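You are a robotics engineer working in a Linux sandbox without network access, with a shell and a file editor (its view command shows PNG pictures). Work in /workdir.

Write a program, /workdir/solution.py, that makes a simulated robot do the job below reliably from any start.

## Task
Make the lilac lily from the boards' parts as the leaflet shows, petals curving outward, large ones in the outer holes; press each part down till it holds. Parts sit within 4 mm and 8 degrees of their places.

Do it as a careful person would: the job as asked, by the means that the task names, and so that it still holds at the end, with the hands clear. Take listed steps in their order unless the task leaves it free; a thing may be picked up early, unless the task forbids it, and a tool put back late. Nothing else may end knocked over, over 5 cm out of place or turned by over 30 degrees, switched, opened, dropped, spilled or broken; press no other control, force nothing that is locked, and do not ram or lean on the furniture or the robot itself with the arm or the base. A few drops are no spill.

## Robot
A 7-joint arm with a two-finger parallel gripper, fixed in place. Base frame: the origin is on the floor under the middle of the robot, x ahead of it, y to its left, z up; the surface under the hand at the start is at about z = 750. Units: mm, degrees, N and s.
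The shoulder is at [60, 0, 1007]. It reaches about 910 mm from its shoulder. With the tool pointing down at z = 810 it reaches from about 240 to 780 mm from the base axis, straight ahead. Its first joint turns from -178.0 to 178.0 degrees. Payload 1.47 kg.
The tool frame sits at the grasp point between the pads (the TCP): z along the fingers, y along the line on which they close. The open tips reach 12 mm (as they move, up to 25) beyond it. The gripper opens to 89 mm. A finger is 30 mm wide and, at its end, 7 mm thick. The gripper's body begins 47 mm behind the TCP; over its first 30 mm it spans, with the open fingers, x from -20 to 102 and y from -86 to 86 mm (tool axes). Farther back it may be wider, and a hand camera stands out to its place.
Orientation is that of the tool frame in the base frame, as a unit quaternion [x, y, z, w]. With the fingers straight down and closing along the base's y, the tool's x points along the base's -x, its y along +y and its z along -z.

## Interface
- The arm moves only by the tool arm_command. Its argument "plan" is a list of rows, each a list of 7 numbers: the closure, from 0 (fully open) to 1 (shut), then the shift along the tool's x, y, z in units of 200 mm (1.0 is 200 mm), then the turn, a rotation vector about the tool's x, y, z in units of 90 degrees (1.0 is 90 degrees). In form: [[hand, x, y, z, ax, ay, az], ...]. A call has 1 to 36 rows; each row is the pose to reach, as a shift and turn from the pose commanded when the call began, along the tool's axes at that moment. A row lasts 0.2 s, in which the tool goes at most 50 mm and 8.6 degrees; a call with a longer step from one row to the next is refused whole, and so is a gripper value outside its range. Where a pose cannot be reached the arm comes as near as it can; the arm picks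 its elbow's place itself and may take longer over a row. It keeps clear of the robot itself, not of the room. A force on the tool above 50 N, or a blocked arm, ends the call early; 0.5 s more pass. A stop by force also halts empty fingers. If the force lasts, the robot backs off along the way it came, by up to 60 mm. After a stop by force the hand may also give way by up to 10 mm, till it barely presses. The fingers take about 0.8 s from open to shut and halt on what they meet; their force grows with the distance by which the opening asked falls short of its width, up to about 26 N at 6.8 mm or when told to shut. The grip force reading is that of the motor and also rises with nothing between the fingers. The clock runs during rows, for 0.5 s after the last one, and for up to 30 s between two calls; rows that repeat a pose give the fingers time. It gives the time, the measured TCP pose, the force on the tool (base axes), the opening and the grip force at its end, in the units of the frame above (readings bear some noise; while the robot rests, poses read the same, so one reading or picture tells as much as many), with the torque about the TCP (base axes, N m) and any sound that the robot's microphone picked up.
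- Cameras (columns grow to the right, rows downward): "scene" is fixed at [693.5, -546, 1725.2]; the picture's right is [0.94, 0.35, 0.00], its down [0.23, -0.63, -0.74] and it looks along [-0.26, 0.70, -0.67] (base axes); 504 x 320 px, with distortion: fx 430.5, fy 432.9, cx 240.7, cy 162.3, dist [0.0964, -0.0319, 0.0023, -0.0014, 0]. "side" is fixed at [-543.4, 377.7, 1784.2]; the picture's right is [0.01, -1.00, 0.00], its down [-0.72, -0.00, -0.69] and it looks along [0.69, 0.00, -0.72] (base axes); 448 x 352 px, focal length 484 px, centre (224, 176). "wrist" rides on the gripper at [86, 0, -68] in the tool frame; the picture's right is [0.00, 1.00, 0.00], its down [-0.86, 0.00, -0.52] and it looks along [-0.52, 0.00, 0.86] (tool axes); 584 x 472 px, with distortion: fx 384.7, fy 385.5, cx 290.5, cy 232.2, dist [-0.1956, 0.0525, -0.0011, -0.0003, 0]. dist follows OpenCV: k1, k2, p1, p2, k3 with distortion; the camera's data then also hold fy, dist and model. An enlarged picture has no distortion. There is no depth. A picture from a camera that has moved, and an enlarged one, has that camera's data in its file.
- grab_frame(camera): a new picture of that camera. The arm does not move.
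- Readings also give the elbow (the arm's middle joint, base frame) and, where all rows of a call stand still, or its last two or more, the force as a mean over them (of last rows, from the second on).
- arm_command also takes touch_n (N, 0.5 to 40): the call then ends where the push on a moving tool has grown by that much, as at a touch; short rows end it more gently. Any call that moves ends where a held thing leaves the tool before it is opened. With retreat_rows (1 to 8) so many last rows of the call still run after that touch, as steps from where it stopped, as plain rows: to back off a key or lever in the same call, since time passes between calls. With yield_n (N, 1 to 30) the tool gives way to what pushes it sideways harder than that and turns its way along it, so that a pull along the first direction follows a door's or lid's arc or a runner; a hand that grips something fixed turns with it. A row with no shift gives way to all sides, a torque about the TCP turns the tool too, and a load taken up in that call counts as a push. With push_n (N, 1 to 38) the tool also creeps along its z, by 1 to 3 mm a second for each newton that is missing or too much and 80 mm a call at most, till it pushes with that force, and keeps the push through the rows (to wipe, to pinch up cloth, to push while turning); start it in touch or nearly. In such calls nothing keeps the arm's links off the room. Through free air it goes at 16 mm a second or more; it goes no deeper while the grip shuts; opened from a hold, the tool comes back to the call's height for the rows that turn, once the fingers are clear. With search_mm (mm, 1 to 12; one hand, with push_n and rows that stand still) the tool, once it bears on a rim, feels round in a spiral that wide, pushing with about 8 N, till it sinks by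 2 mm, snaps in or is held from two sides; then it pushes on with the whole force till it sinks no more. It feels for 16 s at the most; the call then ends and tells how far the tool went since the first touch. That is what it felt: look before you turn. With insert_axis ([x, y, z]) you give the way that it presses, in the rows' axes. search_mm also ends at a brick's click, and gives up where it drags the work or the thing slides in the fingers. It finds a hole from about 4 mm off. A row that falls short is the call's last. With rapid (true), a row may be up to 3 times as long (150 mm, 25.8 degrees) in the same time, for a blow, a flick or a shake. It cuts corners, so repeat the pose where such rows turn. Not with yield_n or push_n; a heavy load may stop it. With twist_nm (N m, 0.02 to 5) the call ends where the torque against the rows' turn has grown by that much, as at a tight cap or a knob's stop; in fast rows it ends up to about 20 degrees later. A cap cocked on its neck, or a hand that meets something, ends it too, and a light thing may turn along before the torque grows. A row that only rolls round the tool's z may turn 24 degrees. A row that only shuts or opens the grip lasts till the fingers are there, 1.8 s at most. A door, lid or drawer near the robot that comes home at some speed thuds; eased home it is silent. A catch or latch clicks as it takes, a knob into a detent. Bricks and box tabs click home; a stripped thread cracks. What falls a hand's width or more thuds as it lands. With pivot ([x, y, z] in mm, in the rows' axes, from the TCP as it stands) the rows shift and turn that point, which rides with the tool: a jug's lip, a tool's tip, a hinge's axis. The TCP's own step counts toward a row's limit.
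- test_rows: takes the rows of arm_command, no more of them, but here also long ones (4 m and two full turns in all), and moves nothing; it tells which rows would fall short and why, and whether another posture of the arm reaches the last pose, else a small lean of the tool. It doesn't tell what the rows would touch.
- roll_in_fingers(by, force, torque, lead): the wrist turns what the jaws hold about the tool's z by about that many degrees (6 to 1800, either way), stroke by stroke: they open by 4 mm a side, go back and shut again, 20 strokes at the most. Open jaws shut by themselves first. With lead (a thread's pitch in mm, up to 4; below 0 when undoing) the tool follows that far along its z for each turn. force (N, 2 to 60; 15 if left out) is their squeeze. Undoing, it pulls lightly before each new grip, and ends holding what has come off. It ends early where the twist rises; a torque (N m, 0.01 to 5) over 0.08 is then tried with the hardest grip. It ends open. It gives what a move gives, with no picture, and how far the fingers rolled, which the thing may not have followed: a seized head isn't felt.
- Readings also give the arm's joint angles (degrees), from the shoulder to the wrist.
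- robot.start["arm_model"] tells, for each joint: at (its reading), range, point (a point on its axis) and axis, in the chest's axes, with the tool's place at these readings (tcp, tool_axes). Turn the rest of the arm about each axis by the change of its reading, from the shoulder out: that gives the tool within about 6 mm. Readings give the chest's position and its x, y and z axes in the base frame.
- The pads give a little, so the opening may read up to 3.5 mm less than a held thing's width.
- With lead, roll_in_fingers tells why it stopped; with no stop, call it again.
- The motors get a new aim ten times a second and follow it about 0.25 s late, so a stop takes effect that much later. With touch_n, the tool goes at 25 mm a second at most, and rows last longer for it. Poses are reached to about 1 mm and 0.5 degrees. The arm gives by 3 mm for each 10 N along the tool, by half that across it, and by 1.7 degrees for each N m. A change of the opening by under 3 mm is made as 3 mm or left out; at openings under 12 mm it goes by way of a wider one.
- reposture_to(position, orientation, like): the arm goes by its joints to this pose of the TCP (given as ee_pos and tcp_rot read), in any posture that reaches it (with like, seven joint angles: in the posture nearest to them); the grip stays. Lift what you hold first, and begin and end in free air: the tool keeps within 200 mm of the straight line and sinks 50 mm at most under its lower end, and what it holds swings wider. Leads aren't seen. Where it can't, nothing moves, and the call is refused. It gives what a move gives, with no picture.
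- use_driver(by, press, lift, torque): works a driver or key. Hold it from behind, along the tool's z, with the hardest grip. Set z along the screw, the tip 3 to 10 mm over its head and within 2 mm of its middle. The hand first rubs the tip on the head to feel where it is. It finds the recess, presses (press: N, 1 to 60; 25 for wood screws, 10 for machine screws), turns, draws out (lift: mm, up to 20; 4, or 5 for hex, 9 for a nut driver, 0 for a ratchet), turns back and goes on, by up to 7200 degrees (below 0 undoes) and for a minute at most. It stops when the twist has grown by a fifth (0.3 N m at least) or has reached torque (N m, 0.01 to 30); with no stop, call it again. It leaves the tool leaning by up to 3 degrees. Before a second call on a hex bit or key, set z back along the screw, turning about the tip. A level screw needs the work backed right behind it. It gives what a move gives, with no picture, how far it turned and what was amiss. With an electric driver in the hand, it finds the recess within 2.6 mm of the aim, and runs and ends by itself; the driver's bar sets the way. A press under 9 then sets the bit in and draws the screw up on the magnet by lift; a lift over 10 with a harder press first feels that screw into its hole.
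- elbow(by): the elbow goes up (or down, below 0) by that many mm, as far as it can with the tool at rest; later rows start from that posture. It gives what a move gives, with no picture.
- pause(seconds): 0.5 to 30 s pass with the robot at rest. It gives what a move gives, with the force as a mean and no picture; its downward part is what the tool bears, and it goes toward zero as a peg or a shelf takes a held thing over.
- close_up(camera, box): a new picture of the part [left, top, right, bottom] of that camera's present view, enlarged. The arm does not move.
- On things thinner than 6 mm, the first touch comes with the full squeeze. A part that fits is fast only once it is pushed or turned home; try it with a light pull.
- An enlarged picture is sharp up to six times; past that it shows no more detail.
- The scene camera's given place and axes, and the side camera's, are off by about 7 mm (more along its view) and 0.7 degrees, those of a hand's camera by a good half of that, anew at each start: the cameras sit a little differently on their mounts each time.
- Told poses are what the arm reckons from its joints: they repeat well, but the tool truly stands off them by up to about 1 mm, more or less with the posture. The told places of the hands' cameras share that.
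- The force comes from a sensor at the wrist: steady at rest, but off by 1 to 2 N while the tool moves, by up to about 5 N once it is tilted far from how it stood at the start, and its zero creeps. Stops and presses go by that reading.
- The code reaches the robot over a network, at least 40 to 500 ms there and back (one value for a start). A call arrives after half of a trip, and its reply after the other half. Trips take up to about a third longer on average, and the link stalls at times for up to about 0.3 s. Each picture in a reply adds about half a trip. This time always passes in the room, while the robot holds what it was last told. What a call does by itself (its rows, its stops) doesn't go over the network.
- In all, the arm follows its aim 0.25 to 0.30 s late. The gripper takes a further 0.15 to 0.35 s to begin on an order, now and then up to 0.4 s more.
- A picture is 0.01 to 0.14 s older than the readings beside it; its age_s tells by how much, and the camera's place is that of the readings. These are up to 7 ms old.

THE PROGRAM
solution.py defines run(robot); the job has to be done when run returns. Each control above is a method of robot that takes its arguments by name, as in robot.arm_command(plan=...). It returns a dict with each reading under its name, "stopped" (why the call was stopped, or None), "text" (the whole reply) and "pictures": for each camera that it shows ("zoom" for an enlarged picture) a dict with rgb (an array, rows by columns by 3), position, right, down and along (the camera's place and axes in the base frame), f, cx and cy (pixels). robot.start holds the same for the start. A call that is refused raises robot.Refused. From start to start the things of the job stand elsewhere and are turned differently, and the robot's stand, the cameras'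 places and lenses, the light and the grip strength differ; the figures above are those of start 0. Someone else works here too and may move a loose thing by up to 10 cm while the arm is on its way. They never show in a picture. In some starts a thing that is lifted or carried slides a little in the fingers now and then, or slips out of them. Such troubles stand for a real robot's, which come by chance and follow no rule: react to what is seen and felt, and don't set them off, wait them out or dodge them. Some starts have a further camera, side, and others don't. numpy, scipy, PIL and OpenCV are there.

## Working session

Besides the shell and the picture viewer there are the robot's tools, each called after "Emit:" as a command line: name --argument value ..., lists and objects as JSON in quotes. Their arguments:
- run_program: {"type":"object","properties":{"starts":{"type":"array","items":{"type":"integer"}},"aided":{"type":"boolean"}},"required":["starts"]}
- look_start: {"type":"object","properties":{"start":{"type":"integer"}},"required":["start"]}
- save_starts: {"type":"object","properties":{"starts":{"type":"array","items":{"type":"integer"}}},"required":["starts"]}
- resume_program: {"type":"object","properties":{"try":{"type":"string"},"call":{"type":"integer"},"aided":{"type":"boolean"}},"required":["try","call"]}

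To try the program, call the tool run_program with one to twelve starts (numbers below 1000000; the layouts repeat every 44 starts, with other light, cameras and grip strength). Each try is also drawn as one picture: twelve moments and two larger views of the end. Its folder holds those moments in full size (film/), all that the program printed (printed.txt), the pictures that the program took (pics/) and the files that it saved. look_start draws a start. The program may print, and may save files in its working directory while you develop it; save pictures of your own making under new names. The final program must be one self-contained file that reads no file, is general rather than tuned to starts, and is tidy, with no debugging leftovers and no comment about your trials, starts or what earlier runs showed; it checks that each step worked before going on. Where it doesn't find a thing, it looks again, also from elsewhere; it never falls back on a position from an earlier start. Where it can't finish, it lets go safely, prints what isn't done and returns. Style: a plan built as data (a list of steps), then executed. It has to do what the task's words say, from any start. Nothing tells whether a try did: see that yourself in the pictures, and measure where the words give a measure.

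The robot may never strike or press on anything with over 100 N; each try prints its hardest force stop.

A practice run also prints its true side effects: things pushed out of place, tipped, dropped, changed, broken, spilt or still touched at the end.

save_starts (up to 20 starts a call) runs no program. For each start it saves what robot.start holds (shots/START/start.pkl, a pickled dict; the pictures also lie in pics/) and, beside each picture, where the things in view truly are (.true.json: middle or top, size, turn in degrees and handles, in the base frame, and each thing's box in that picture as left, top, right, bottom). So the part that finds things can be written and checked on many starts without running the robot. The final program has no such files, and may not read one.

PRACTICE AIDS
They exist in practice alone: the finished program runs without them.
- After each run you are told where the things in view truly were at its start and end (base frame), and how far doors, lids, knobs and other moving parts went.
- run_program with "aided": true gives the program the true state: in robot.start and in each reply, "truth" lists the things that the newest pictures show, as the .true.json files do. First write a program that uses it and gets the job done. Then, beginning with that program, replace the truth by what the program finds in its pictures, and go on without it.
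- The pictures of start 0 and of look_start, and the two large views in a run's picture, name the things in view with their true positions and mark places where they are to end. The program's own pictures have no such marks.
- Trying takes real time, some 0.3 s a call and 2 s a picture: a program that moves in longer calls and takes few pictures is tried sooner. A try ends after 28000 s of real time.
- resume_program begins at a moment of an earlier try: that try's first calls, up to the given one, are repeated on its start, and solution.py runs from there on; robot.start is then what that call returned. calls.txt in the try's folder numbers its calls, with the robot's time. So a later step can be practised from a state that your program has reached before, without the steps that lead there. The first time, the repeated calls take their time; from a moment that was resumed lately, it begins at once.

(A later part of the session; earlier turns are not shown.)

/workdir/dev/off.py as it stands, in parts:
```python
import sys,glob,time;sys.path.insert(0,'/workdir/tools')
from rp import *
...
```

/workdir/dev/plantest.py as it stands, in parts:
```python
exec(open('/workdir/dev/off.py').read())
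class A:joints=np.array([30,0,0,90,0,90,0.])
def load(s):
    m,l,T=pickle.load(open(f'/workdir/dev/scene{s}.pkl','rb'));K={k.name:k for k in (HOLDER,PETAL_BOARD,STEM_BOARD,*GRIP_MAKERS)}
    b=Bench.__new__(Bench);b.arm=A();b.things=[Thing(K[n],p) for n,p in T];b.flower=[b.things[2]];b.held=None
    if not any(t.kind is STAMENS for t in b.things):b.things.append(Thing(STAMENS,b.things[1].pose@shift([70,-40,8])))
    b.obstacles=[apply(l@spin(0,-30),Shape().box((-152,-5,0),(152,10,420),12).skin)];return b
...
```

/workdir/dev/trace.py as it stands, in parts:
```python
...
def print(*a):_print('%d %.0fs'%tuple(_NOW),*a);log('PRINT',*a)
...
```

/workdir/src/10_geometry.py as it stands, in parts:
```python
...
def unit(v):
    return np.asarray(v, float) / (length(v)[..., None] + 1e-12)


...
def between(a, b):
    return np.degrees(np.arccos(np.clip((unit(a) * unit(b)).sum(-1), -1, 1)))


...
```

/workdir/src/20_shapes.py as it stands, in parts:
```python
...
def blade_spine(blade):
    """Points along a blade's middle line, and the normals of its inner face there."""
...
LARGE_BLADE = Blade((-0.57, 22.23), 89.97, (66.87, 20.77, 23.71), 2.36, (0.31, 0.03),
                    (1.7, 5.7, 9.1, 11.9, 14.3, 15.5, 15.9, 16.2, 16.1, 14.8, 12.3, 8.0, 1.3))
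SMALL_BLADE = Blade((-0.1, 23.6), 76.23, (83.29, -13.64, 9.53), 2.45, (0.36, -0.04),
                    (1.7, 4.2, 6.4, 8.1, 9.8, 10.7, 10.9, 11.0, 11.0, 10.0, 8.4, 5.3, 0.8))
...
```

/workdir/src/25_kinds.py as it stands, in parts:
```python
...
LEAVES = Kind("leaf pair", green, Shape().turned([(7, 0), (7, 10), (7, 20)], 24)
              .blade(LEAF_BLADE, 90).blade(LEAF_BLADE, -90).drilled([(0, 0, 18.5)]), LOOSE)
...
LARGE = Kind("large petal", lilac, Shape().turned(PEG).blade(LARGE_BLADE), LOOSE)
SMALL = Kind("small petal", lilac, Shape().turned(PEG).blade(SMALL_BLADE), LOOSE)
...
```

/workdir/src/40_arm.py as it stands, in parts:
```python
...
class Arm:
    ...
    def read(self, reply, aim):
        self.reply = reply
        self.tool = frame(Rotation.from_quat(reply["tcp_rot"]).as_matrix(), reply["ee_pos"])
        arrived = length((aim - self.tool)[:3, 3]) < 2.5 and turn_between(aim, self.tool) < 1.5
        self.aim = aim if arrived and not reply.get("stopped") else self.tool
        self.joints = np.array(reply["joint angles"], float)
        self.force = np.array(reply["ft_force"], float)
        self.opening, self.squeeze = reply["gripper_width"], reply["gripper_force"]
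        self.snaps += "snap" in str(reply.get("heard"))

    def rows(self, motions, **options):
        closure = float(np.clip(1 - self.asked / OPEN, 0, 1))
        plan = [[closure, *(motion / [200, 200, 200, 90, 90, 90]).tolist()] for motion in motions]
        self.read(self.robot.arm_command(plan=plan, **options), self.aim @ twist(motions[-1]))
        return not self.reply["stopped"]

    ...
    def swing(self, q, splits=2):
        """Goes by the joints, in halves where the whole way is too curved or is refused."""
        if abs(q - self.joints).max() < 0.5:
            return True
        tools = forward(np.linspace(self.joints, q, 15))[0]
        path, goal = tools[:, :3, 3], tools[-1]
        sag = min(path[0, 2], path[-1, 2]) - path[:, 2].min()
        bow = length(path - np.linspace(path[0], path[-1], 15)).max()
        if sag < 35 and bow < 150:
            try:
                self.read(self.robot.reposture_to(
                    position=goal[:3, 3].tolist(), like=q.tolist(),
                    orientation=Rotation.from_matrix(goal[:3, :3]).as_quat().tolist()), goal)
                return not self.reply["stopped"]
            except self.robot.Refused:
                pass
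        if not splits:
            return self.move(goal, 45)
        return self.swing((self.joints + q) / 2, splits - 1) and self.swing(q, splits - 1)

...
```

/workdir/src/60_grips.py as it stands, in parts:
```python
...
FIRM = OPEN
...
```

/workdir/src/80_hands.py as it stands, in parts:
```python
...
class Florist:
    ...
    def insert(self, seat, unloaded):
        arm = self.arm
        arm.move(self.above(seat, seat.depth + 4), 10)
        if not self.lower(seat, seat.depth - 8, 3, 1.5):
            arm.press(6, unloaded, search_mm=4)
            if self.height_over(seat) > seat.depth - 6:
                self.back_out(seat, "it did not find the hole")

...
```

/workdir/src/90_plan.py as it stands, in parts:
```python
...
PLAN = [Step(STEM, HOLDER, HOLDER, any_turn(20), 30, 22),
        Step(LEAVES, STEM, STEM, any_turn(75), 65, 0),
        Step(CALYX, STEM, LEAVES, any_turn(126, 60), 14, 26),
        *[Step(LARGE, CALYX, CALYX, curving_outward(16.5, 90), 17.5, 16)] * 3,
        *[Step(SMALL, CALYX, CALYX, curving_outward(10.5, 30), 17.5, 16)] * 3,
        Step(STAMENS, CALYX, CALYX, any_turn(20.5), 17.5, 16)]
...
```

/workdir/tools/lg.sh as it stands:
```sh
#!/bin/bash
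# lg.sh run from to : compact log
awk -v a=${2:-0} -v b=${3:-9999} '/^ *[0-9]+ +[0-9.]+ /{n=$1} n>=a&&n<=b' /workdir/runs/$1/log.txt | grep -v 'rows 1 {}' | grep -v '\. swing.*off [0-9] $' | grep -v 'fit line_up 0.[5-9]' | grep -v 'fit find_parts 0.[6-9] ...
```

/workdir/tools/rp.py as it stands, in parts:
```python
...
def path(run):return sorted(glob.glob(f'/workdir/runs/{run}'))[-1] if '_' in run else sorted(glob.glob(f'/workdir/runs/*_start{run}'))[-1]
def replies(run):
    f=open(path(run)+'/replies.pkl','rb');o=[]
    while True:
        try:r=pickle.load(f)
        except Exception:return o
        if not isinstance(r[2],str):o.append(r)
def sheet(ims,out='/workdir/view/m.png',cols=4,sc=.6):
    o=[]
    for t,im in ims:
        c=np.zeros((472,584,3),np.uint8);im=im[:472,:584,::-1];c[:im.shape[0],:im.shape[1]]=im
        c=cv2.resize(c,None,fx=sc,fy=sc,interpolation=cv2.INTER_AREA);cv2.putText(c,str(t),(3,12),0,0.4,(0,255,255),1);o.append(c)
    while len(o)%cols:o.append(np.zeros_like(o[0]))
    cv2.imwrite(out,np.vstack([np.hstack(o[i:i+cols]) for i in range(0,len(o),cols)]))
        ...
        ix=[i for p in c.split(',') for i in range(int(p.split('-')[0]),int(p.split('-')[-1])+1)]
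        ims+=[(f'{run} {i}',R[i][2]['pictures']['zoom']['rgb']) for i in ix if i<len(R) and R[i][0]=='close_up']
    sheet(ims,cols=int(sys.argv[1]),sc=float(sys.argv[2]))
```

```bash
cd /workdir && tools/lg.sh 019_start24 150 262 | grep -v '^ [a-z]' | grep -v '< check_hold\|< inspect' | uniq; echo; tools/lg.sh 019_start10 88 200 | grep -v '^ [a-z]' | grep -v '< check_hold\|< inspect'
```

```text
 151 295.3 . rows 6 {} [184. 542.8 897.5] F [0.2 -0.1 0. ] w 17.20 28.00 
 152 295.3 fit check_hold 0.85 sc 0.49 large@[162.3 519.8 816.8] err[0.4 -0.1 -0.1] tilt 2/3 yaw -44/-42
 154 300.6 > line_up calyx [-14.3 -8.3 20.5] final=True
 156 303.1 fit check_hold 0.85 sc 0.47 large@[519.4 354.2 943.5] err[0.5 -1.7 -0.5] tilt 2/1 yaw -152/-152
 158 307.7 . rows 8 {'touch_n': 3} [531.6 330.3 1013.3] F [0.9 -0.9 0.3] w 17.20 28.10 touch
 158 307.7 < lower False h 14.1 
 159 327.0 . rows 6 {'push_n': 6.3, 'search_mm': 4} [531.7 331.1 999.5] F [2.4 -2.9 6.4] w 17.60 28.10 
 162 331.6 . rows 6 {'push_n': 16.3} [532.5 330.6 998.1] F [1.8 -5.3 16.3] w 17.20 27.80 snap 
 169 342.5 fit inspect 0.89 large@[517.7 355.4 918. ] err[-0.9 -0.5 1. ] tilt 1/0 yaw -150/-150
 169 342.5 < carry_out ======== large petal True 
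 169 342.5 < choose_pick large@[215. 467.7 760.2] err[0.7 0.3 0.6] tilt 3/3 yaw -44/-44 cost 18/0 up [0.1 -6. 99.8] hold [-0. 28.7 79.5] z [0. 0. -100.] w 37.3 open 51 tilt 3 
 171 348.3 fit pick_up 0.87 [-0.5 -0.8 -0.6 0.6 -0.4 0.6] large@[215. 467.2 759.2] err[0.2 -0.3 0. ] tilt 3/3 yaw -43/-44
 176 360.2 . rows 6 {} [236.9 490.6 897.1] F [0.4 -0.1 -0.1] w 18.00 21.50 
 177 360.2 fit check_hold 0.78 sc 0.51 large@[214.8 465.8 817.9] err[0.3 -0.4 0.3] tilt 3/3 yaw -43/-44
 178 366.1 > line_up calyx [0. 16.5 20.5] final=True
 180 367.9 fit check_hold 0.78 sc 0.50 large@[494.1 370. 943.9] err[-0.4 -0.1 -0.4] tilt 1/1 yaw 87/87
 182 372.6 . rows 9 {'touch_n': 3} [465.8 373.1 1007.8] F [0.4 -0.1 0.2] w 18.00 21.90 
 184 376.5 . rows 6 {'push_n': 15.9} [465.3 373.7 997.7] F [-4.2 -2. 16. ] w 18.00 22.00 snap 
 191 386.4 fit inspect 0.84 large@[494.5 370.8 917.6] err[0.6 -0.4 0.9] tilt 0/0 yaw 87/87
 191 386.4 < carry_out ======== large petal True 
 191 386.4 < choose_pick large@[472.9 497. 752.7] err[-0. -0.3 0.5] tilt 71/71 yaw 118/118 cost 59/13 up [-91. -24.8 33.1] hold [-12. 23.9 61.1] z [81.8 -37. -44.1] w 11.6 open 36 tilt 32 
 194 391.8 fit pick_up 0.92 [-0.3 -0.1 -0.5 -0.2 -0.3 0. ] large@[472.6 496.9 752.5] err[-0.3 -0.4 0.1] tilt 71/71 yaw 117/118
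 199 403.0 . rows 7 {} [408.7 499.3 840.5] F [0.3 0.4 -0.6] w 16.00 1.10 stopped in row 7: the held thing left the tool; the commande 
 200 403.0 fit check_hold 0.19 sc 0.96 large@[466.9 488.2 812.7] err[-6.2 7.3 66.4] tilt 80/71 yaw -172/115
 202 407.4 > look_again (array([408.7, 499.3, 770. ]), 300)
 209 419.3 fit find_parts 0.33 [6.5 5.1 -18.6 -1.8 23.6 43.8] small@[261.9 388.7 747.6] err[-1.9 2.4 -16.5] tilt 28/5 yaw 14/-27
 209 419.3 < look_again small@[147.6 343.7 763.3] err[0.1 1.6 -0.2] tilt 101/100 yaw 82/84
 209 419.3 PRINT large petal: it is not in the fingers
 209 419.3 < choose_pick large@[473.6 483.8 752.6] err[0.1 0.2 0.4] tilt 71/71 yaw 115/114 cost 63/19 up [-91. -24.9 33.1] hold [-12.8 26.5 66. ] z [70.7 -49.1 -50.9] w 16.5 open 36 tilt 44 
 211 424.4 fit pick_up 0.92 [-0.4 -0.1 -0.3 -0.2 0.1 0.2] large@[473.2 483.8 752.1] err[-0.3 0. 0.1] tilt 71/71 yaw 115/114
 217 436.9 . rows 6 {} [404.4 487.7 790.5] F [0. 0.6 -0.1] w 9.60 11.20 stopped in row 1: the held thing left the tool; the commande 
 218 436.9 fit check_hold 0.59 sc 0.63 large@[473.5 480.4 762.7] err[-2. 2.1 -4.4] tilt 77/88 yaw 100/-151
 220 442.8 > line_up petal board [0. 15. 9.5] final=False
 222 444.6 fit check_hold 0.59 sc 0.64 large@[203.4 461.9 775.3] err[-7.5 6.8 -0.8] tilt 20/16 yaw 136/156
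 224 446.7 fit check_hold 0.58 sc 0.63 large@[212.5 455.9 780.1] err[-7.6 6. -1.5] tilt 13/21 yaw 134/156
 226 451.5 . rows 9 {'touch_n': 3} [210.4 438.8 836. ] F [0.1 0.3 -0.1] w 9.20 0.00 
 233 462.2 fit inspect 0.29 large@[227.7 460.4 761.4] err[-7. 6.4 -4.8] tilt 19/92 yaw 114/-107
 233 462.2 < choose_pick large@[227.7 460.4 761.4] err[-7. 6.4 -4.8] tilt 19/92 yaw 114/-107 cost 17/0 up [-12.7 -29.8 94.6] hold [-0. 25.3 79.1] z [0. 25.9 -96.6] w 37.3 open 51 tilt 8 
 235 465.0 fit pick_up 0.24 [0.1 -0.2 -0. -3.9 -0.6 -2.4] large@[228.4 455.9 761. ] err[-7. 5.4 -4.6] tilt 20/92 yaw 112/-107
 235 465.0 > look_again (array([191.1, 449.7, 802.5]),)
 238 471.2 . swing [75.1 3.2 4.9 114.9 -1.5 62.1 -69.4] dq 110 dt 4.0 off 12 
 241 474.9 fit find_parts 0.30 [5. -0.1 -5.9 -1.9 -1. -6.2] large@[234.5 450.2 755.6] err[-2.2 5.1 -10.4] tilt 21/92 yaw 106/-107
 241 474.9 < look_again small@[146.7 340.6 762.8] err[-0.6 -0.3 -0.2] tilt 100/100 yaw 84/84
 241 474.9 PRINT large petal: it was not where it had been seen
 241 474.9 < choose_pick large@[244.6 440.5 792.3] err[-0.3 0.1 0.5] tilt 92/92 yaw -105/-107 cost 65/19 up [-99.6 8. -3.6] hold [-12.8 26.5 66. ] z [70.7 -49.1 -50.9] w 16.5 open 25 tilt 42
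 243 483.0 fit pick_up 0.91 [0.2 0.5 -0.4 2. -0. -0.5] large@[244.6 440.5 791.4] err[-0.3 0.6 -0.4] tilt 91/92 yaw -115/-107
 249 496.7 . rows 7 {} [178.6 458.2 863.2] F [0. 0.2 -0.5] w 7.60 27.50 
 250 496.7 fit check_hold 0.38 sc 0.50 large@[234.7 432.5 859.7] err[-3.7 0.5 -18.2] tilt 100/88 yaw 31/-175
 251 498.8 . swing [105.9 7.1 -16.9 134.1 -61.2 45.1 122.4] dq 8 dt 2.1 off 8 the held thing left the tool; the commanded pose is now the measured one
 251 498.8 PRINT large petal: the arm was stopped on its way
 253 503.8 > line_up petal board [210. 40. 1.] final=False
 259 512.7 fit inspect 0.00 large@[404.6 392.4 769.5] err[-27.2 -129.1 2.6] tilt 91/88 yaw -31/-151
 259 512.7 < choose_pick large@[404.6 392.4 769.5] err[-27.2 -129.1 2.6] tilt 91/88 yaw -31/-151 cost 56/13 up [-99.9 5.3 -1.4] hold [-10.4 26.3 61.7] z [70.8 -54.4 -45. ] w 14.7 open 31 til
 259 512.7 PRINT large petal: there is no way to it
 259 512.7 < choose_pick large@[404.6 392.4 769.5] err[-27.2 -129.1 2.6] tilt 91/88 yaw -31/-151 cost 67/25 up [-99.9 5.3 -1.4] hold [-15.7 17. 56.9] z [70.3 -35.5 -61.6] w 9.3 open 27 tilt 
 259 512.7 PRINT large petal: there is no way to it
 259 512.7 < choose_pick large@[404.6 392.4 769.5] err[-27.2 -129.1 2.6] tilt 91/88 yaw -31/-151 cost 66/16 up [-99.9 5.3 -1.4] hold [-15.5 21. 60.1] z [92.5 -12.8 -35.8] w 10.0 open 29 tilt
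 259 512.7 PRINT large petal: there is no way to it
 259 512.7 < choose_pick large@[404.6 392.4 769.5] err[-27.2 -129.1 2.6] tilt 91/88 yaw -31/-151 cost 67/22 up [-99.9 5.3 -1.4] hold [-11.7 18.9 57.1] z [57.9 -53.8 -61.2] w 13.8 open 30 til
 259 512.7 PRINT large petal: there is no way to it
 259 512.7 < choose_pick large@[404.6 392.4 769.5] err[-27.2 -129.1 2.6] tilt 91/88 yaw -31/-151 cost 68/22 up [-99.9 5.3 -1.4] hold [-11.4 30.6 67.6] z [58.4 -64. -49.9] w 17.2 open 32 tilt
 259 512.7 PRINT large petal: there is no way to it
 259 512.7 < choose_pick large@[404.6 392.4 769.5] err[-27.2 -129.1 2.6] tilt 91/88 yaw -31/-151 cost 77/25 up [-99.9 5.3 -1.4] hold [-20.2 8.5 52.5] z [89.8 3.3 -43.8] w 9.7 open 27 tilt 18
 260 518.1 . swing [44.3 -0.4 0. 142.5 26. 25. -58.1] dq 56 dt 5.4 off 19 
 261 518.1 fit pick_up 0.00 [-0. 0. 0. 0. -0. 0.] large@[404.6 392.4 769.5] err[-27.2 -129.1 2.6] tilt 91/88 yaw -31/-151
 261 518.1 > look_again (array([384.1, 340.2, 770.1]),)
 261 518.1 < look_again small@[146.7 340.6 762.8] err[0.4 -0.3 -0.2] tilt 100/100 yaw 84/84
 261 518.1 PRINT large petal: it was not where it had been seen
 261 518.1 < choose_pick large@[404.6 392.4 769.5] err[-27.2 -129.1 2.6] tilt 91/88 yaw -31/-151 cost 76/25 up [-99.9 5.3 -1.4] hold [-20.2 8.5 52.5] z [89.8 3.3 -43.8] w 9.7 open 27 tilt 18
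 262 521.1 . swing [44.3 -0.3 0. 142.5 25.9 24.9 -58.1] dq 19 dt 3.0 off 19 

 88 158.4 . swing [3.6 2.3 -10.9 100.9 1.3 77.4 52.2] dq 92 dt 3.4 off 18 
 89 158.4 fit inspect 0.92 calyx@[528.5 -26.7 896.5] err[0.7 0.5 0.5] tilt 1/0 yaw -137/101
 89 158.4 < carry_out ======== calyx True 
 89 158.4 < choose_pick large@[361.5 222.5 760.5] err[1.4 0.7 1.2] tilt 42/41 yaw 10/10 cost 45/9 up [34.4 -56.7 74.8] hold [-0. 19.3 83. ] z [0. 50. -86.6] w 37.3 open 51 tilt 21 
 91 162.6 fit pick_up 0.90 [0.2 -0.3 -0.6 0.7 0.7 0.4] large@[361.7 222.6 759.1] err[1.5 0.7 0.5] tilt 41/41 yaw 10/10
 96 172.7 . rows 7 {} [332.1 283. 871. ] F [0.4 -0.4 0.2] w 17.60 28.10 
 97 172.7 fit check_hold 0.84 sc 0.48 large@[361. 221.7 821.1] err[1.3 0.1 3.4] tilt 41/41 yaw 10/10
 99 177.0 > line_up calyx [-14.3 -8.3 20.5] final=True
 101 178.8 fit check_hold 0.88 sc 0.47 large@[532.6 -8.6 940.6] err[1.5 -0.5 0.2] tilt 1/2 yaw -17/-16
 103 182.8 . rows 8 {'touch_n': 3} [538.2 7. 1011.1] F [0.1 0.1 0.9] w 17.60 27.60 
 105 186.5 . rows 6 {'push_n': 17.2} [539.1 7. 1001.2] F [-1.4 1.6 16.7] w 17.60 27.90 snap 
 112 194.5 fit inspect 0.89 large@[533.7 -10.2 917.1] err[1.2 0.4 0.4] tilt 1/0 yaw -16/-17
 112 194.5 < carry_out ======== large petal True 
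 112 194.5 < choose_pick large@[526.6 405.6 753.7] err[0.8 1.7 1. ] tilt 71/71 yaw 137/139 cost 60/19 up [-90.7 -26.3 32.9] hold [-12.8 26.5 66. ] z [70.7 -49.1 -50.9] w 16.5 open 36 tilt 45
 114 199.1 fit pick_up 0.91 [-0.1 -0.4 -0.4 -1.5 0.2 0.2] large@[526.4 405. 752.6] err[0.7 1.2 0.8] tilt 71/71 yaw 140/139
 120 210.3 . rows 6 {} [462.3 379.9 843. ] F [-0.2 -0.1 1.2] w 9.60 2.10 
 121 210.3 fit check_hold 0.53 sc 0.62 large@[522.2 404.8 806.6] err[-3.2 1.8 -7.1] tilt 70/88 yaw 175/-126
 123 216.2 > line_up petal board [-75. 15. 9.5] final=False
 125 218.0 fit check_hold 0.69 sc 0.61 large@[366. 346.3 779.9] err[-2.9 10.6 0.4] tilt 13/24 yaw 119/132
 127 219.8 fit check_hold 0.71 sc 0.61 large@[366.9 343.1 781. ] err[-3.9 9.9 -0.3] tilt 13/26 yaw 122/137
 129 223.3 . rows 9 {'touch_n': 3} [357. 331.5 842.5] F [-0.9 0.3 2.6] w 9.60 1.80 touch
 129 223.3 < lower False h 16.4 
 130 241.1 . rows 6 {'push_n': 7.2, 'search_mm': 4} [354.3 332.9 804.1] F [-2.2 -0.9 6.7] w 9.10 0.20 
 138 252.5 fit inspect 0.26 large@[384. 347.6 760.1] err[-1.7 38.5 5.9] tilt 22/68 yaw 52/95
 138 252.5 < choose_pick large@[384. 347.6 760.1] err[-1.7 38.5 5.9] tilt 22/68 yaw 52/95 cost 23/0 up [19.7 -31.1 93. ] hold [-0. 25.3 79.1] z [0. 25.9 -96.6] w 37.3 open 51 tilt 12 
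 140 256.2 fit pick_up 0.11 [0.3 0.9 0.2 -1.7 0.3 0.5] large@[384.3 347.7 760.7] err[-1.5 39. 6. ] tilt 22/68 yaw 53/95
 140 256.2 > look_again (array([348.6, 364.8, 800. ]),)
 141 258.2 . swing [48.9 1.8 -3.7 117.1 1.2 61.2 74.6] dq 27 dt 2.0 off 21 
 146 264.8 fit find_parts 0.20 [-5.8 -2. -2. -18.2 2.6 15. ] large@[382. 343.5 763.3] err[-8.4 31.8 3.5] tilt 27/68 yaw 68/95
 146 264.8 < look_again large@[376. 184.2 760.8] err[1.4 1.1 0.5] tilt 70/71 yaw -43/-43
 146 264.8 PRINT large petal: it was not where it had been seen
 146 264.8 < choose_pick large@[399.4 323.4 774.1] err[1.7 1.3 0.8] tilt 67/68 yaw 95/95 cost 62/19 up [-88.9 -25.1 38.3] hold [-12.8 26.5 66. ] z [70.7 -49.1 -50.9] w 16.5 open 37 tilt 43 
 146 264.8 PRINT large petal: there is no way to it
 146 264.8 < choose_pick large@[399.4 323.4 774.1] err[1.7 1.3 0.8] tilt 67/68 yaw 95/95 cost 65/13 up [-88.9 -25.1 38.3] hold [-12. 23.9 61.1] z [81.8 -37. -44.1] w 11.6 open 38 tilt 30 
 150 274.7 fit pick_up 0.92 [-0.1 -0.5 -0.6 0.3 -0.4 0.1] large@[399.4 323.1 773.7] err[1.6 0.8 0.2] tilt 68/68 yaw 94/95
 155 285.3 . rows 6 {} [344.2 352.3 865.8] F [0.6 -0.6 0. ] w 8.80 2.80 
 156 285.3 fit check_hold 0.77 sc 0.77 large@[399.5 323.1 848.3] err[1.8 3.1 0.9] tilt 84/87 yaw 133/174
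 156 285.3 ! refused reposture_to it found no way there; nothing moved [77.8 23.2 1. 150.4 59.9 -56.7 128. ] from [65.5 23.8 7.2 111.6 133.9 -48.1 -69.5]
 158 292.4 > line_up petal board [-75. 15. 9.5] final=False
 160 294.1 fit check_hold 0.62 sc 0.79 large@[369.5 355.9 783. ] err[2.1 -1.4 2.5] tilt 8/8 yaw 42/46
 160 294.1 fit line_up 0.45 [0. 0. 0. 0. 0. -0.2] petal board@[374.1 275.9 750.3] err[1.1 0.9 0.3] tilt 0/0 yaw -77/-77
 162 298.3 . rows 8 {'touch_n': 3} [349.6 360. 827.2] F [0. -0.8 0.9] w 8.80 2.70 
 170 310.2 fit inspect 0.81 large@[373. 351.9 760. ] err[1. 0.8 0.6] tilt 6/7 yaw 42/41
 170 310.2 < choose_pick large@[373. 351.9 760. ] err[1. 0.8 0.6] tilt 6/7 yaw 42/41 cost 13/0 up [-0.4 -11.3 99.4] hold [-0. 28.7 79.5] z [0. 0. -100.] w 37.3 open 51 tilt 6 
 172 312.5 fit pick_up 0.79 [-0. -0.1 -0.6 0.8 0.1 -0.7] large@[372.6 352.1 759.1] err[1. 0.9 0.1] tilt 6/7 yaw 41/41
 177 322.4 . rows 6 {} [348.6 379.6 895.7] F [0.2 0. 0. ] w 17.30 28.00 
 178 322.4 fit check_hold 0.73 sc 0.49 large@[373.7 353.8 817.4] err[0.5 1.4 -1.3] tilt 5/6 yaw 41/39
 181 329.9 > line_up calyx [14.3 -8.3 20.5] final=True
 183 331.8 fit check_hold 0.77 sc 0.50 large@[513.8 -30.1 944.8] err[0.6 0.9 -0.7] tilt 0/1 yaw 101/100
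 185 335.8 . rows 8 {'touch_n': 3} [484.6 -36. 1007.6] F [-1.3 -0.2 1. ] w 17.30 27.40 
 187 339.4 . rows 6 {'push_n': 16.3} [485. -36.6 997.2] F [-8. -0.3 16.4] w 17.30 27.50 snap 
 194 349.1 fit inspect 0.89 large@[512.7 -29.6 917.4] err[1. 0.9 0.6] tilt 0/0 yaw 100/100
 194 349.1 < carry_out ======== large petal True cpu 6.8
 194 349.1 PRINT no large petal could be gripped
 194 349.1 PRINT Not done: large petal, small petal, small petal, small petal, stamen bunch
```

```bash
cd /workdir && cat > tools/grips.py <<'E'
import sys;sys.path.insert(0,'/workdir/tools')
from rp import *
for run in sys.argv[1:]:
    R=replies(run);last=88.8;o=[]
    for i,(n,kw,r) in enumerate(R):
        if n=='arm_command':
            a=88.8*(1-kw['plan'][0][0])
            if a<last-.1 and a<22:o.append('%d: %.1f>%.1f/%.1fN>%.1f/%.1f'%(i,a,r['gripper_width'],r['gripper_force'],R[i+1][2]['gripper_width'],R[i+1][2]['gripper_force']))
            last=a
    print(run,' | '.join(o))
E
python tools/grips.py 019_start0 019_start10 019_start23 019_start24; python - <<'E'
import sys;sys.path.insert(0,'/workdir/tools')
from rp import *
for run in ['019_start0','019_start10','019_start23','019_start24']:
    R=replies(run);d=[(r['gripper_width']-88.8*(1-kw['plan'][0][0]),r['gripper_force']) for n,kw,r in R if n=='arm_command' and 24<88.8*(1-kw['plan'][0][0])<80]
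    d=np.array(d);print(run,np.percentile(d[:,0],[5,50,95]).round(2),np.percentile(d[:,1],[50,95]),R[0][2]['gripper_width'],{k:np.round(p['position']) for k,p in R[0][2]['pictures'].items()})
E
```

```text
019_start0 21: 19.9>19.7/0.1N>19.7/0.1 | 24: 0.0>6.0/25.4N>6.0/24.8 | 48: 11.8>11.5/2.2N>11.5/1.8 | 70: 0.0>45.6/25.3N>45.6/25.7 | 94: 9.5>10.8/2.9N>10.1/1.4 | 128: 3.1>11.5/20.2N>5.3/21.5 | 151: 0.0>17.5/25.5N>17.5/26.1 | 191: 3.2>8.9/13.5N>6.5/11.7 | 217: 5.2>7.7/11.4N>6.0/8.7 | 240: 0.0>17.5/25.7N>17.5/25.6
019_start10 21: 19.9>20.0/0.0N>20.0/0.0 | 24: 0.0>6.1/27.1N>6.1/26.9 | 49: 11.8>12.5/2.3N>12.5/0.9 | 70: 0.0>45.6/27.2N>45.6/27.7 | 95: 0.0>17.6/28.2N>17.6/28.1 | 118: 12.0>12.5/1.0N>9.9/3.0 | 119: 8.8>9.9/3.0N>9.6/2.1 | 154: 7.1>9.9/10.5N>8.8/2.8 | 176: 0.0>17.6/27.6N>17.3/28.0
019_start23 21: 19.9>19.6/0.0N>19.6/0.0 | 24: 0.0>6.1/26.5N>6.1/26.5 | 48: 5.0>8.0/13.4N>6.8/6.0 | 82: 5.3>7.2/12.7N>6.5/2.4 | 108: 0.0>46.0/27.7N>46.0/27.5 | 132: 3.1>7.2/15.4N>6.1/13.6 | 168: 2.4>6.8/16.7N>5.1/15.3 | 205: 2.3>9.1/14.7N>5.5/16.2 | 237: 0.0>18.1/26.7N>17.7/26.0
019_start24 21: 20.0>19.6/0.2N>19.6/0.1 | 24: 0.0>6.0/26.7N>6.0/27.5 | 48: 11.8>12.0/0.6N>8.8/6.9 | 49: 8.6>8.8/6.9N>8.8/6.3 | 72: 12.4>12.8/0.2N>10.8/8.5 | 73: 9.2>10.8/8.5N>10.0/3.6 | 104: 5.3>7.6/8.5N>7.2/4.4 | 128: 0.0>46.0/26.9N>46.0/27.5 | 150: 0.0>17.2/28.0N>17.2/28.0 | 175: 0.0>18.0/21.5N>18.0/21.5 | 198: 7.1>10.4/11.9N>16.0/1.1 | 215: 12.0>11.6/0.4N>8.8/27.1 | 216: 8.8>8.8/27.1N>9.6/11.2 | 247: 12.0>12.4/0.1N>10.4/7.3 | 248: 8.8>10.4/7.3N>7.6/27.5
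019_start0 [-0.43 -0.21  0.79] [0.    0.115] 88.8 {'scene': array([ 694., -546., 1725.]), 'wrist': array([ 186.,  365., 1072.]), 'side': array([-543.,  378., 1784.])}
019_start10 [-0.43  0.03  0.65] [0.1   0.165] 88.8 {'scene': array([ 178.,  532., 1655.]), 'wrist': array([ 386., -130., 1102.]), 'side': array([ 901.,  165., 1655.])}
019_start23 [-0.51 -0.04  0.29] [0.1  0.26] 88.7 {'scene': array([-109., -829., 1450.]), 'wrist': array([ 314.,  -74., 1152.]), 'side': array([ 898.,  432., 1450.])}
019_start24 [-0.51  0.06  0.51] [0.1 0.2] 88.8 {'scene': array([ 626., -462., 1388.]), 'wrist': array([ 323.,  262., 1098.]), 'side': array([-294.,  645., 1387.])}
```

```bash
cd /workdir
cat > dev/basin.py <<'E'
exec(open('/workdir/dev/off.py').read())
import matplotlib;matplotlib.use('Agg');import matplotlib.pyplot as plt
fig,ax=plt.subplots(2,3,figsize=(16,9))
for k,kind in enumerate((LARGE,SMALL,LEAVES)):
    P=kind.shape.corners;c=kind.shape.middle;print(kind.name,c,P.min(0),P.max(0))
    th,ph=np.meshgrid(np.arange(0,361,2),np.arange(0,91,2))
    U=np.stack([np.sin(np.radians(ph)),np.cos(np.radians(ph))*np.sin(np.radians(th)),np.cos(np.radians(ph))*np.cos(np.radians(th))],-1)
    H=((c-P)@U.reshape(-1,3).T).max(0).reshape(th.shape)
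    cs=ax[0,k].contour(th,ph,H,np.r_[np.arange(6,26,1),30,35,40,45,50,55,60]);ax[0,k].clabel(cs,fontsize=7)
    ax[1,k].plot(P[:,1 if k<2 else 0],P[:,2],'.',ms=2);ax[1,k].plot(c[1],c[2],'r+');ax[1,k].set_aspect('equal');ax[1,k].grid()
    if k<2:
        s=blade_spine((LARGE_BLADE,SMALL_BLADE)[k])[0]
        for i,p in enumerate(s):ax[1,k].text(p[1]+3,p[2]-4,str(i))
plt.tight_layout();plt.savefig('view/m.png',dpi=80)
E
python dev/basin.py
```

```text
Traceback (most recent call last):
  File "/workdir/dev/basin.py", line 2, in <module>
    import matplotlib;matplotlib.use('Agg');import matplotlib.pyplot as plt
    ^^^^^^^^^^^^^^^^^
ModuleNotFoundError: No module named 'matplotlib'
```

View /workdir/view/m.png

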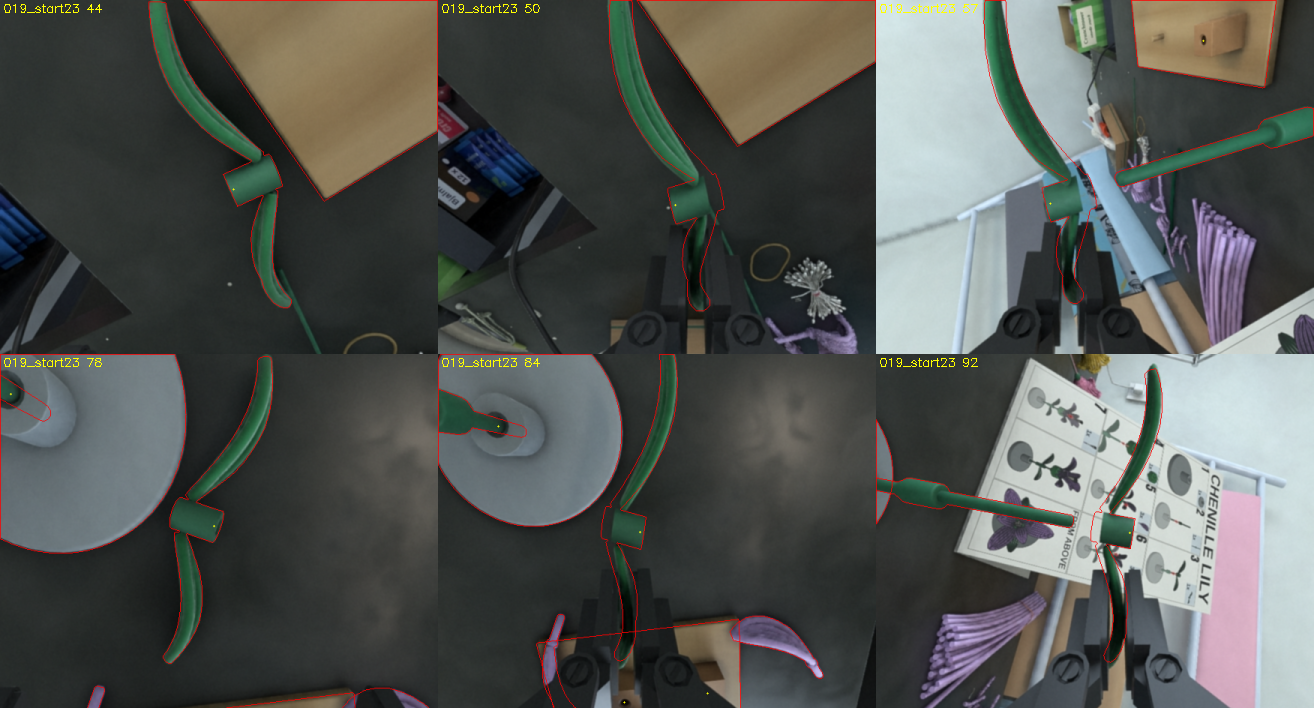

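```bash
cd /workdir && cat > dev/basin.py <<'E'
exec(open('/workdir/dev/off.py').read())
for k,kind in enumerate((LARGE,SMALL,LEAVES)):
    P=kind.shape.corners;c=kind.shape.middle;print(kind.name,c,P.min(0),P.max(0))
    th,ph=np.meshgrid(np.arange(0,360,10),np.arange(0,91,10))
    U=np.stack([np.sin(np.radians(ph+1)),np.cos(np.radians(ph+1))*np.sin(np.radians(th)),np.cos(np.radians(ph+1))*np.cos(np.radians(th))],-1).reshape(-1,3)
    for i in range(1200):
        g=(c-P)[((c-P)@U.T).argmax(0)];g=g-(g*U).sum(1)[:,None]*U;U=unit(U-.005*unit(g))
    cl=[]
    for u in U:
        if not any(between(u,v)<20 for v in cl):cl.append(u)
    print([np.round(100*v) for v in cl])
    L=np.array([np.argmin([between(u,v) for v in cl]) for u in U]).reshape(th.shape)
    for p,r in zip(range(0,91,10),L):print('%2d'%p,''.join(map(str,r)))
    if k<2:
        s,n=blade_spine((LARGE_BLADE,SMALL_BLADE)[k]);print(' '.join('%d:(%.0f,%.0f,%.0f)'%(i,p[1],p[2],np.degrees(np.arctan2(m[2],-m[1]))) for i,(p,m) in enumerate(zip(s,n))))
E
python dev/basin.py; python - <<'E'
import json,glob,numpy as np
for name in ['large lily','small lily','leaf pair','calyx','stamen b','taped']:
    o=[]
    for s in range(30):
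        T={}
        for f in glob.glob(f'/workdir/shots/{s}/pics/*.true.json'):
            d=json.load(open(f));d=d if isinstance(d,list) else d.get('things',d)
            for t in d:
                if name in t['name']:T[tuple(t['centre'])]=t
        o+=[int(round(t.get('tilt',0))) for t in T.values()]
    print(name,dict(zip(*[a.tolist() for a in np.unique(o,return_counts=True)])))
E
```

```text
large petal [-0.  23.6 50.9] [-18.7  -3.9   0. ] [18.7 67.7 76.8]
[array([ 21., -70.,  68.]), array([  0.,  79., -61.]), array([ 90., -26.,  34.])]
 0 000111111111111111111111100000000000
10 222211111111111111111111222222222222
20 222221111111111111111112222222222222
30 222222211111111111111122222222222222
40 222222222111111111111222222222222222
50 222222222221111111222222222222222222
60 222222222222222222222222222222222222
70 222222222222222222222222222222222222
80 222222222222222222222222222222222222
90 222222222222222222222222222222222222
0:(-1,22,24) 1:(3,29,26) 2:(6,36,29) 3:(10,42,33) 4:(14,48,38) 5:(19,54,44) 6:(25,59,51) 7:(31,63,59) 8:(37,67,67) 9:(45,69,77) 10:(52,70,87) 11:(59,70,99) 12:(67,68,111)
small petal [-0.   8.8 52.5] [-13.5  -3.9   0. ] [13.5 36.1 88.1]
[array([ 26., -89.,  37.]), array([ 84., -50.,  22.]), array([  0.,  97., -24.]), array([ 58., -75.,  31.])]
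 0 012222222222222222222200000000000000
10 112222222222222222222111133333333111
20 111222222222222222222111111111111111
30 111122222222222222211111111111111111
40 111112222222222222111111111111111111
50 111111112222222211111111111111111111
60 111111111111111111111111111111111111
70 111111111111111111111111111111111111
80 111111111111111111111111111111111111
90 111111111111111111111111111111111111
0:(-0,24,10) 1:(1,30,9) 2:(2,36,10) 3:(3,42,11) 4:(4,49,14) 5:(6,55,18) 6:(8,61,24) 7:(11,66,30) 8:(15,72,37) 9:(19,76,46) 10:(24,80,56) 11:(30,83,67) 12:(36,85,79)
leaf pair [ 0.   0.  15.1] [-68.  -11.6   0. ] [68.  11.6 24.3]
[array([ -0.,   0., 100.]), array([ 0., 97., 23.]), array([ -0.,  99., -13.]), array([ -0.,  66., -75.]), array([  -0.,    0., -100.]), array([ -0., -67., -74.]), array([ -0., -99., -13.]), array([ -0., -97.,  23.])]
 0 000111111111234444444445677777777700
10 000111111111234444444445677777777700
20 000111111111234444444445677777777700
30 000111111111234444444445677777777700
40 000111111111234444444445677777777700
50 000111111111234444444445677777777700
60 000111111111234444444445677777777700
70 000111111111234444444445677777777700
80 000011111111123444444456777777777000
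90 000000000000000000000000000000000000
large lily {3: 17, 41: 1, 49: 1, 52: 1, 54: 1, 55: 1, 56: 2, 59: 3, 60: 2, 61: 2, 63: 7, 64: 2, 65: 1, 66: 1, 67: 2, 68: 2, 70: 1, 71: 25, 72: 2, 73: 2, 75: 1, 76: 1, 77: 1, 78: 5, 80: 1, 84: 1, 88: 1, 92: 1, 134: 1, 136: 1}
small lily {3: 2, 5: 1, 54: 2, 71: 6, 72: 11, 73: 2, 75: 2, 76: 3, 77: 2, 78: 34, 79: 9, 80: 3, 84: 1, 87: 1, 88: 2, 89: 1, 95: 1, 101: 1, 105: 4, 112: 1, 113: 1}
leaf pair {0: 28, 2: 1, 77: 1}
calyx {0: 28, 50: 1, 90: 1}
stamen b {0: 30, 1: 1}
taped {2: 30}
```

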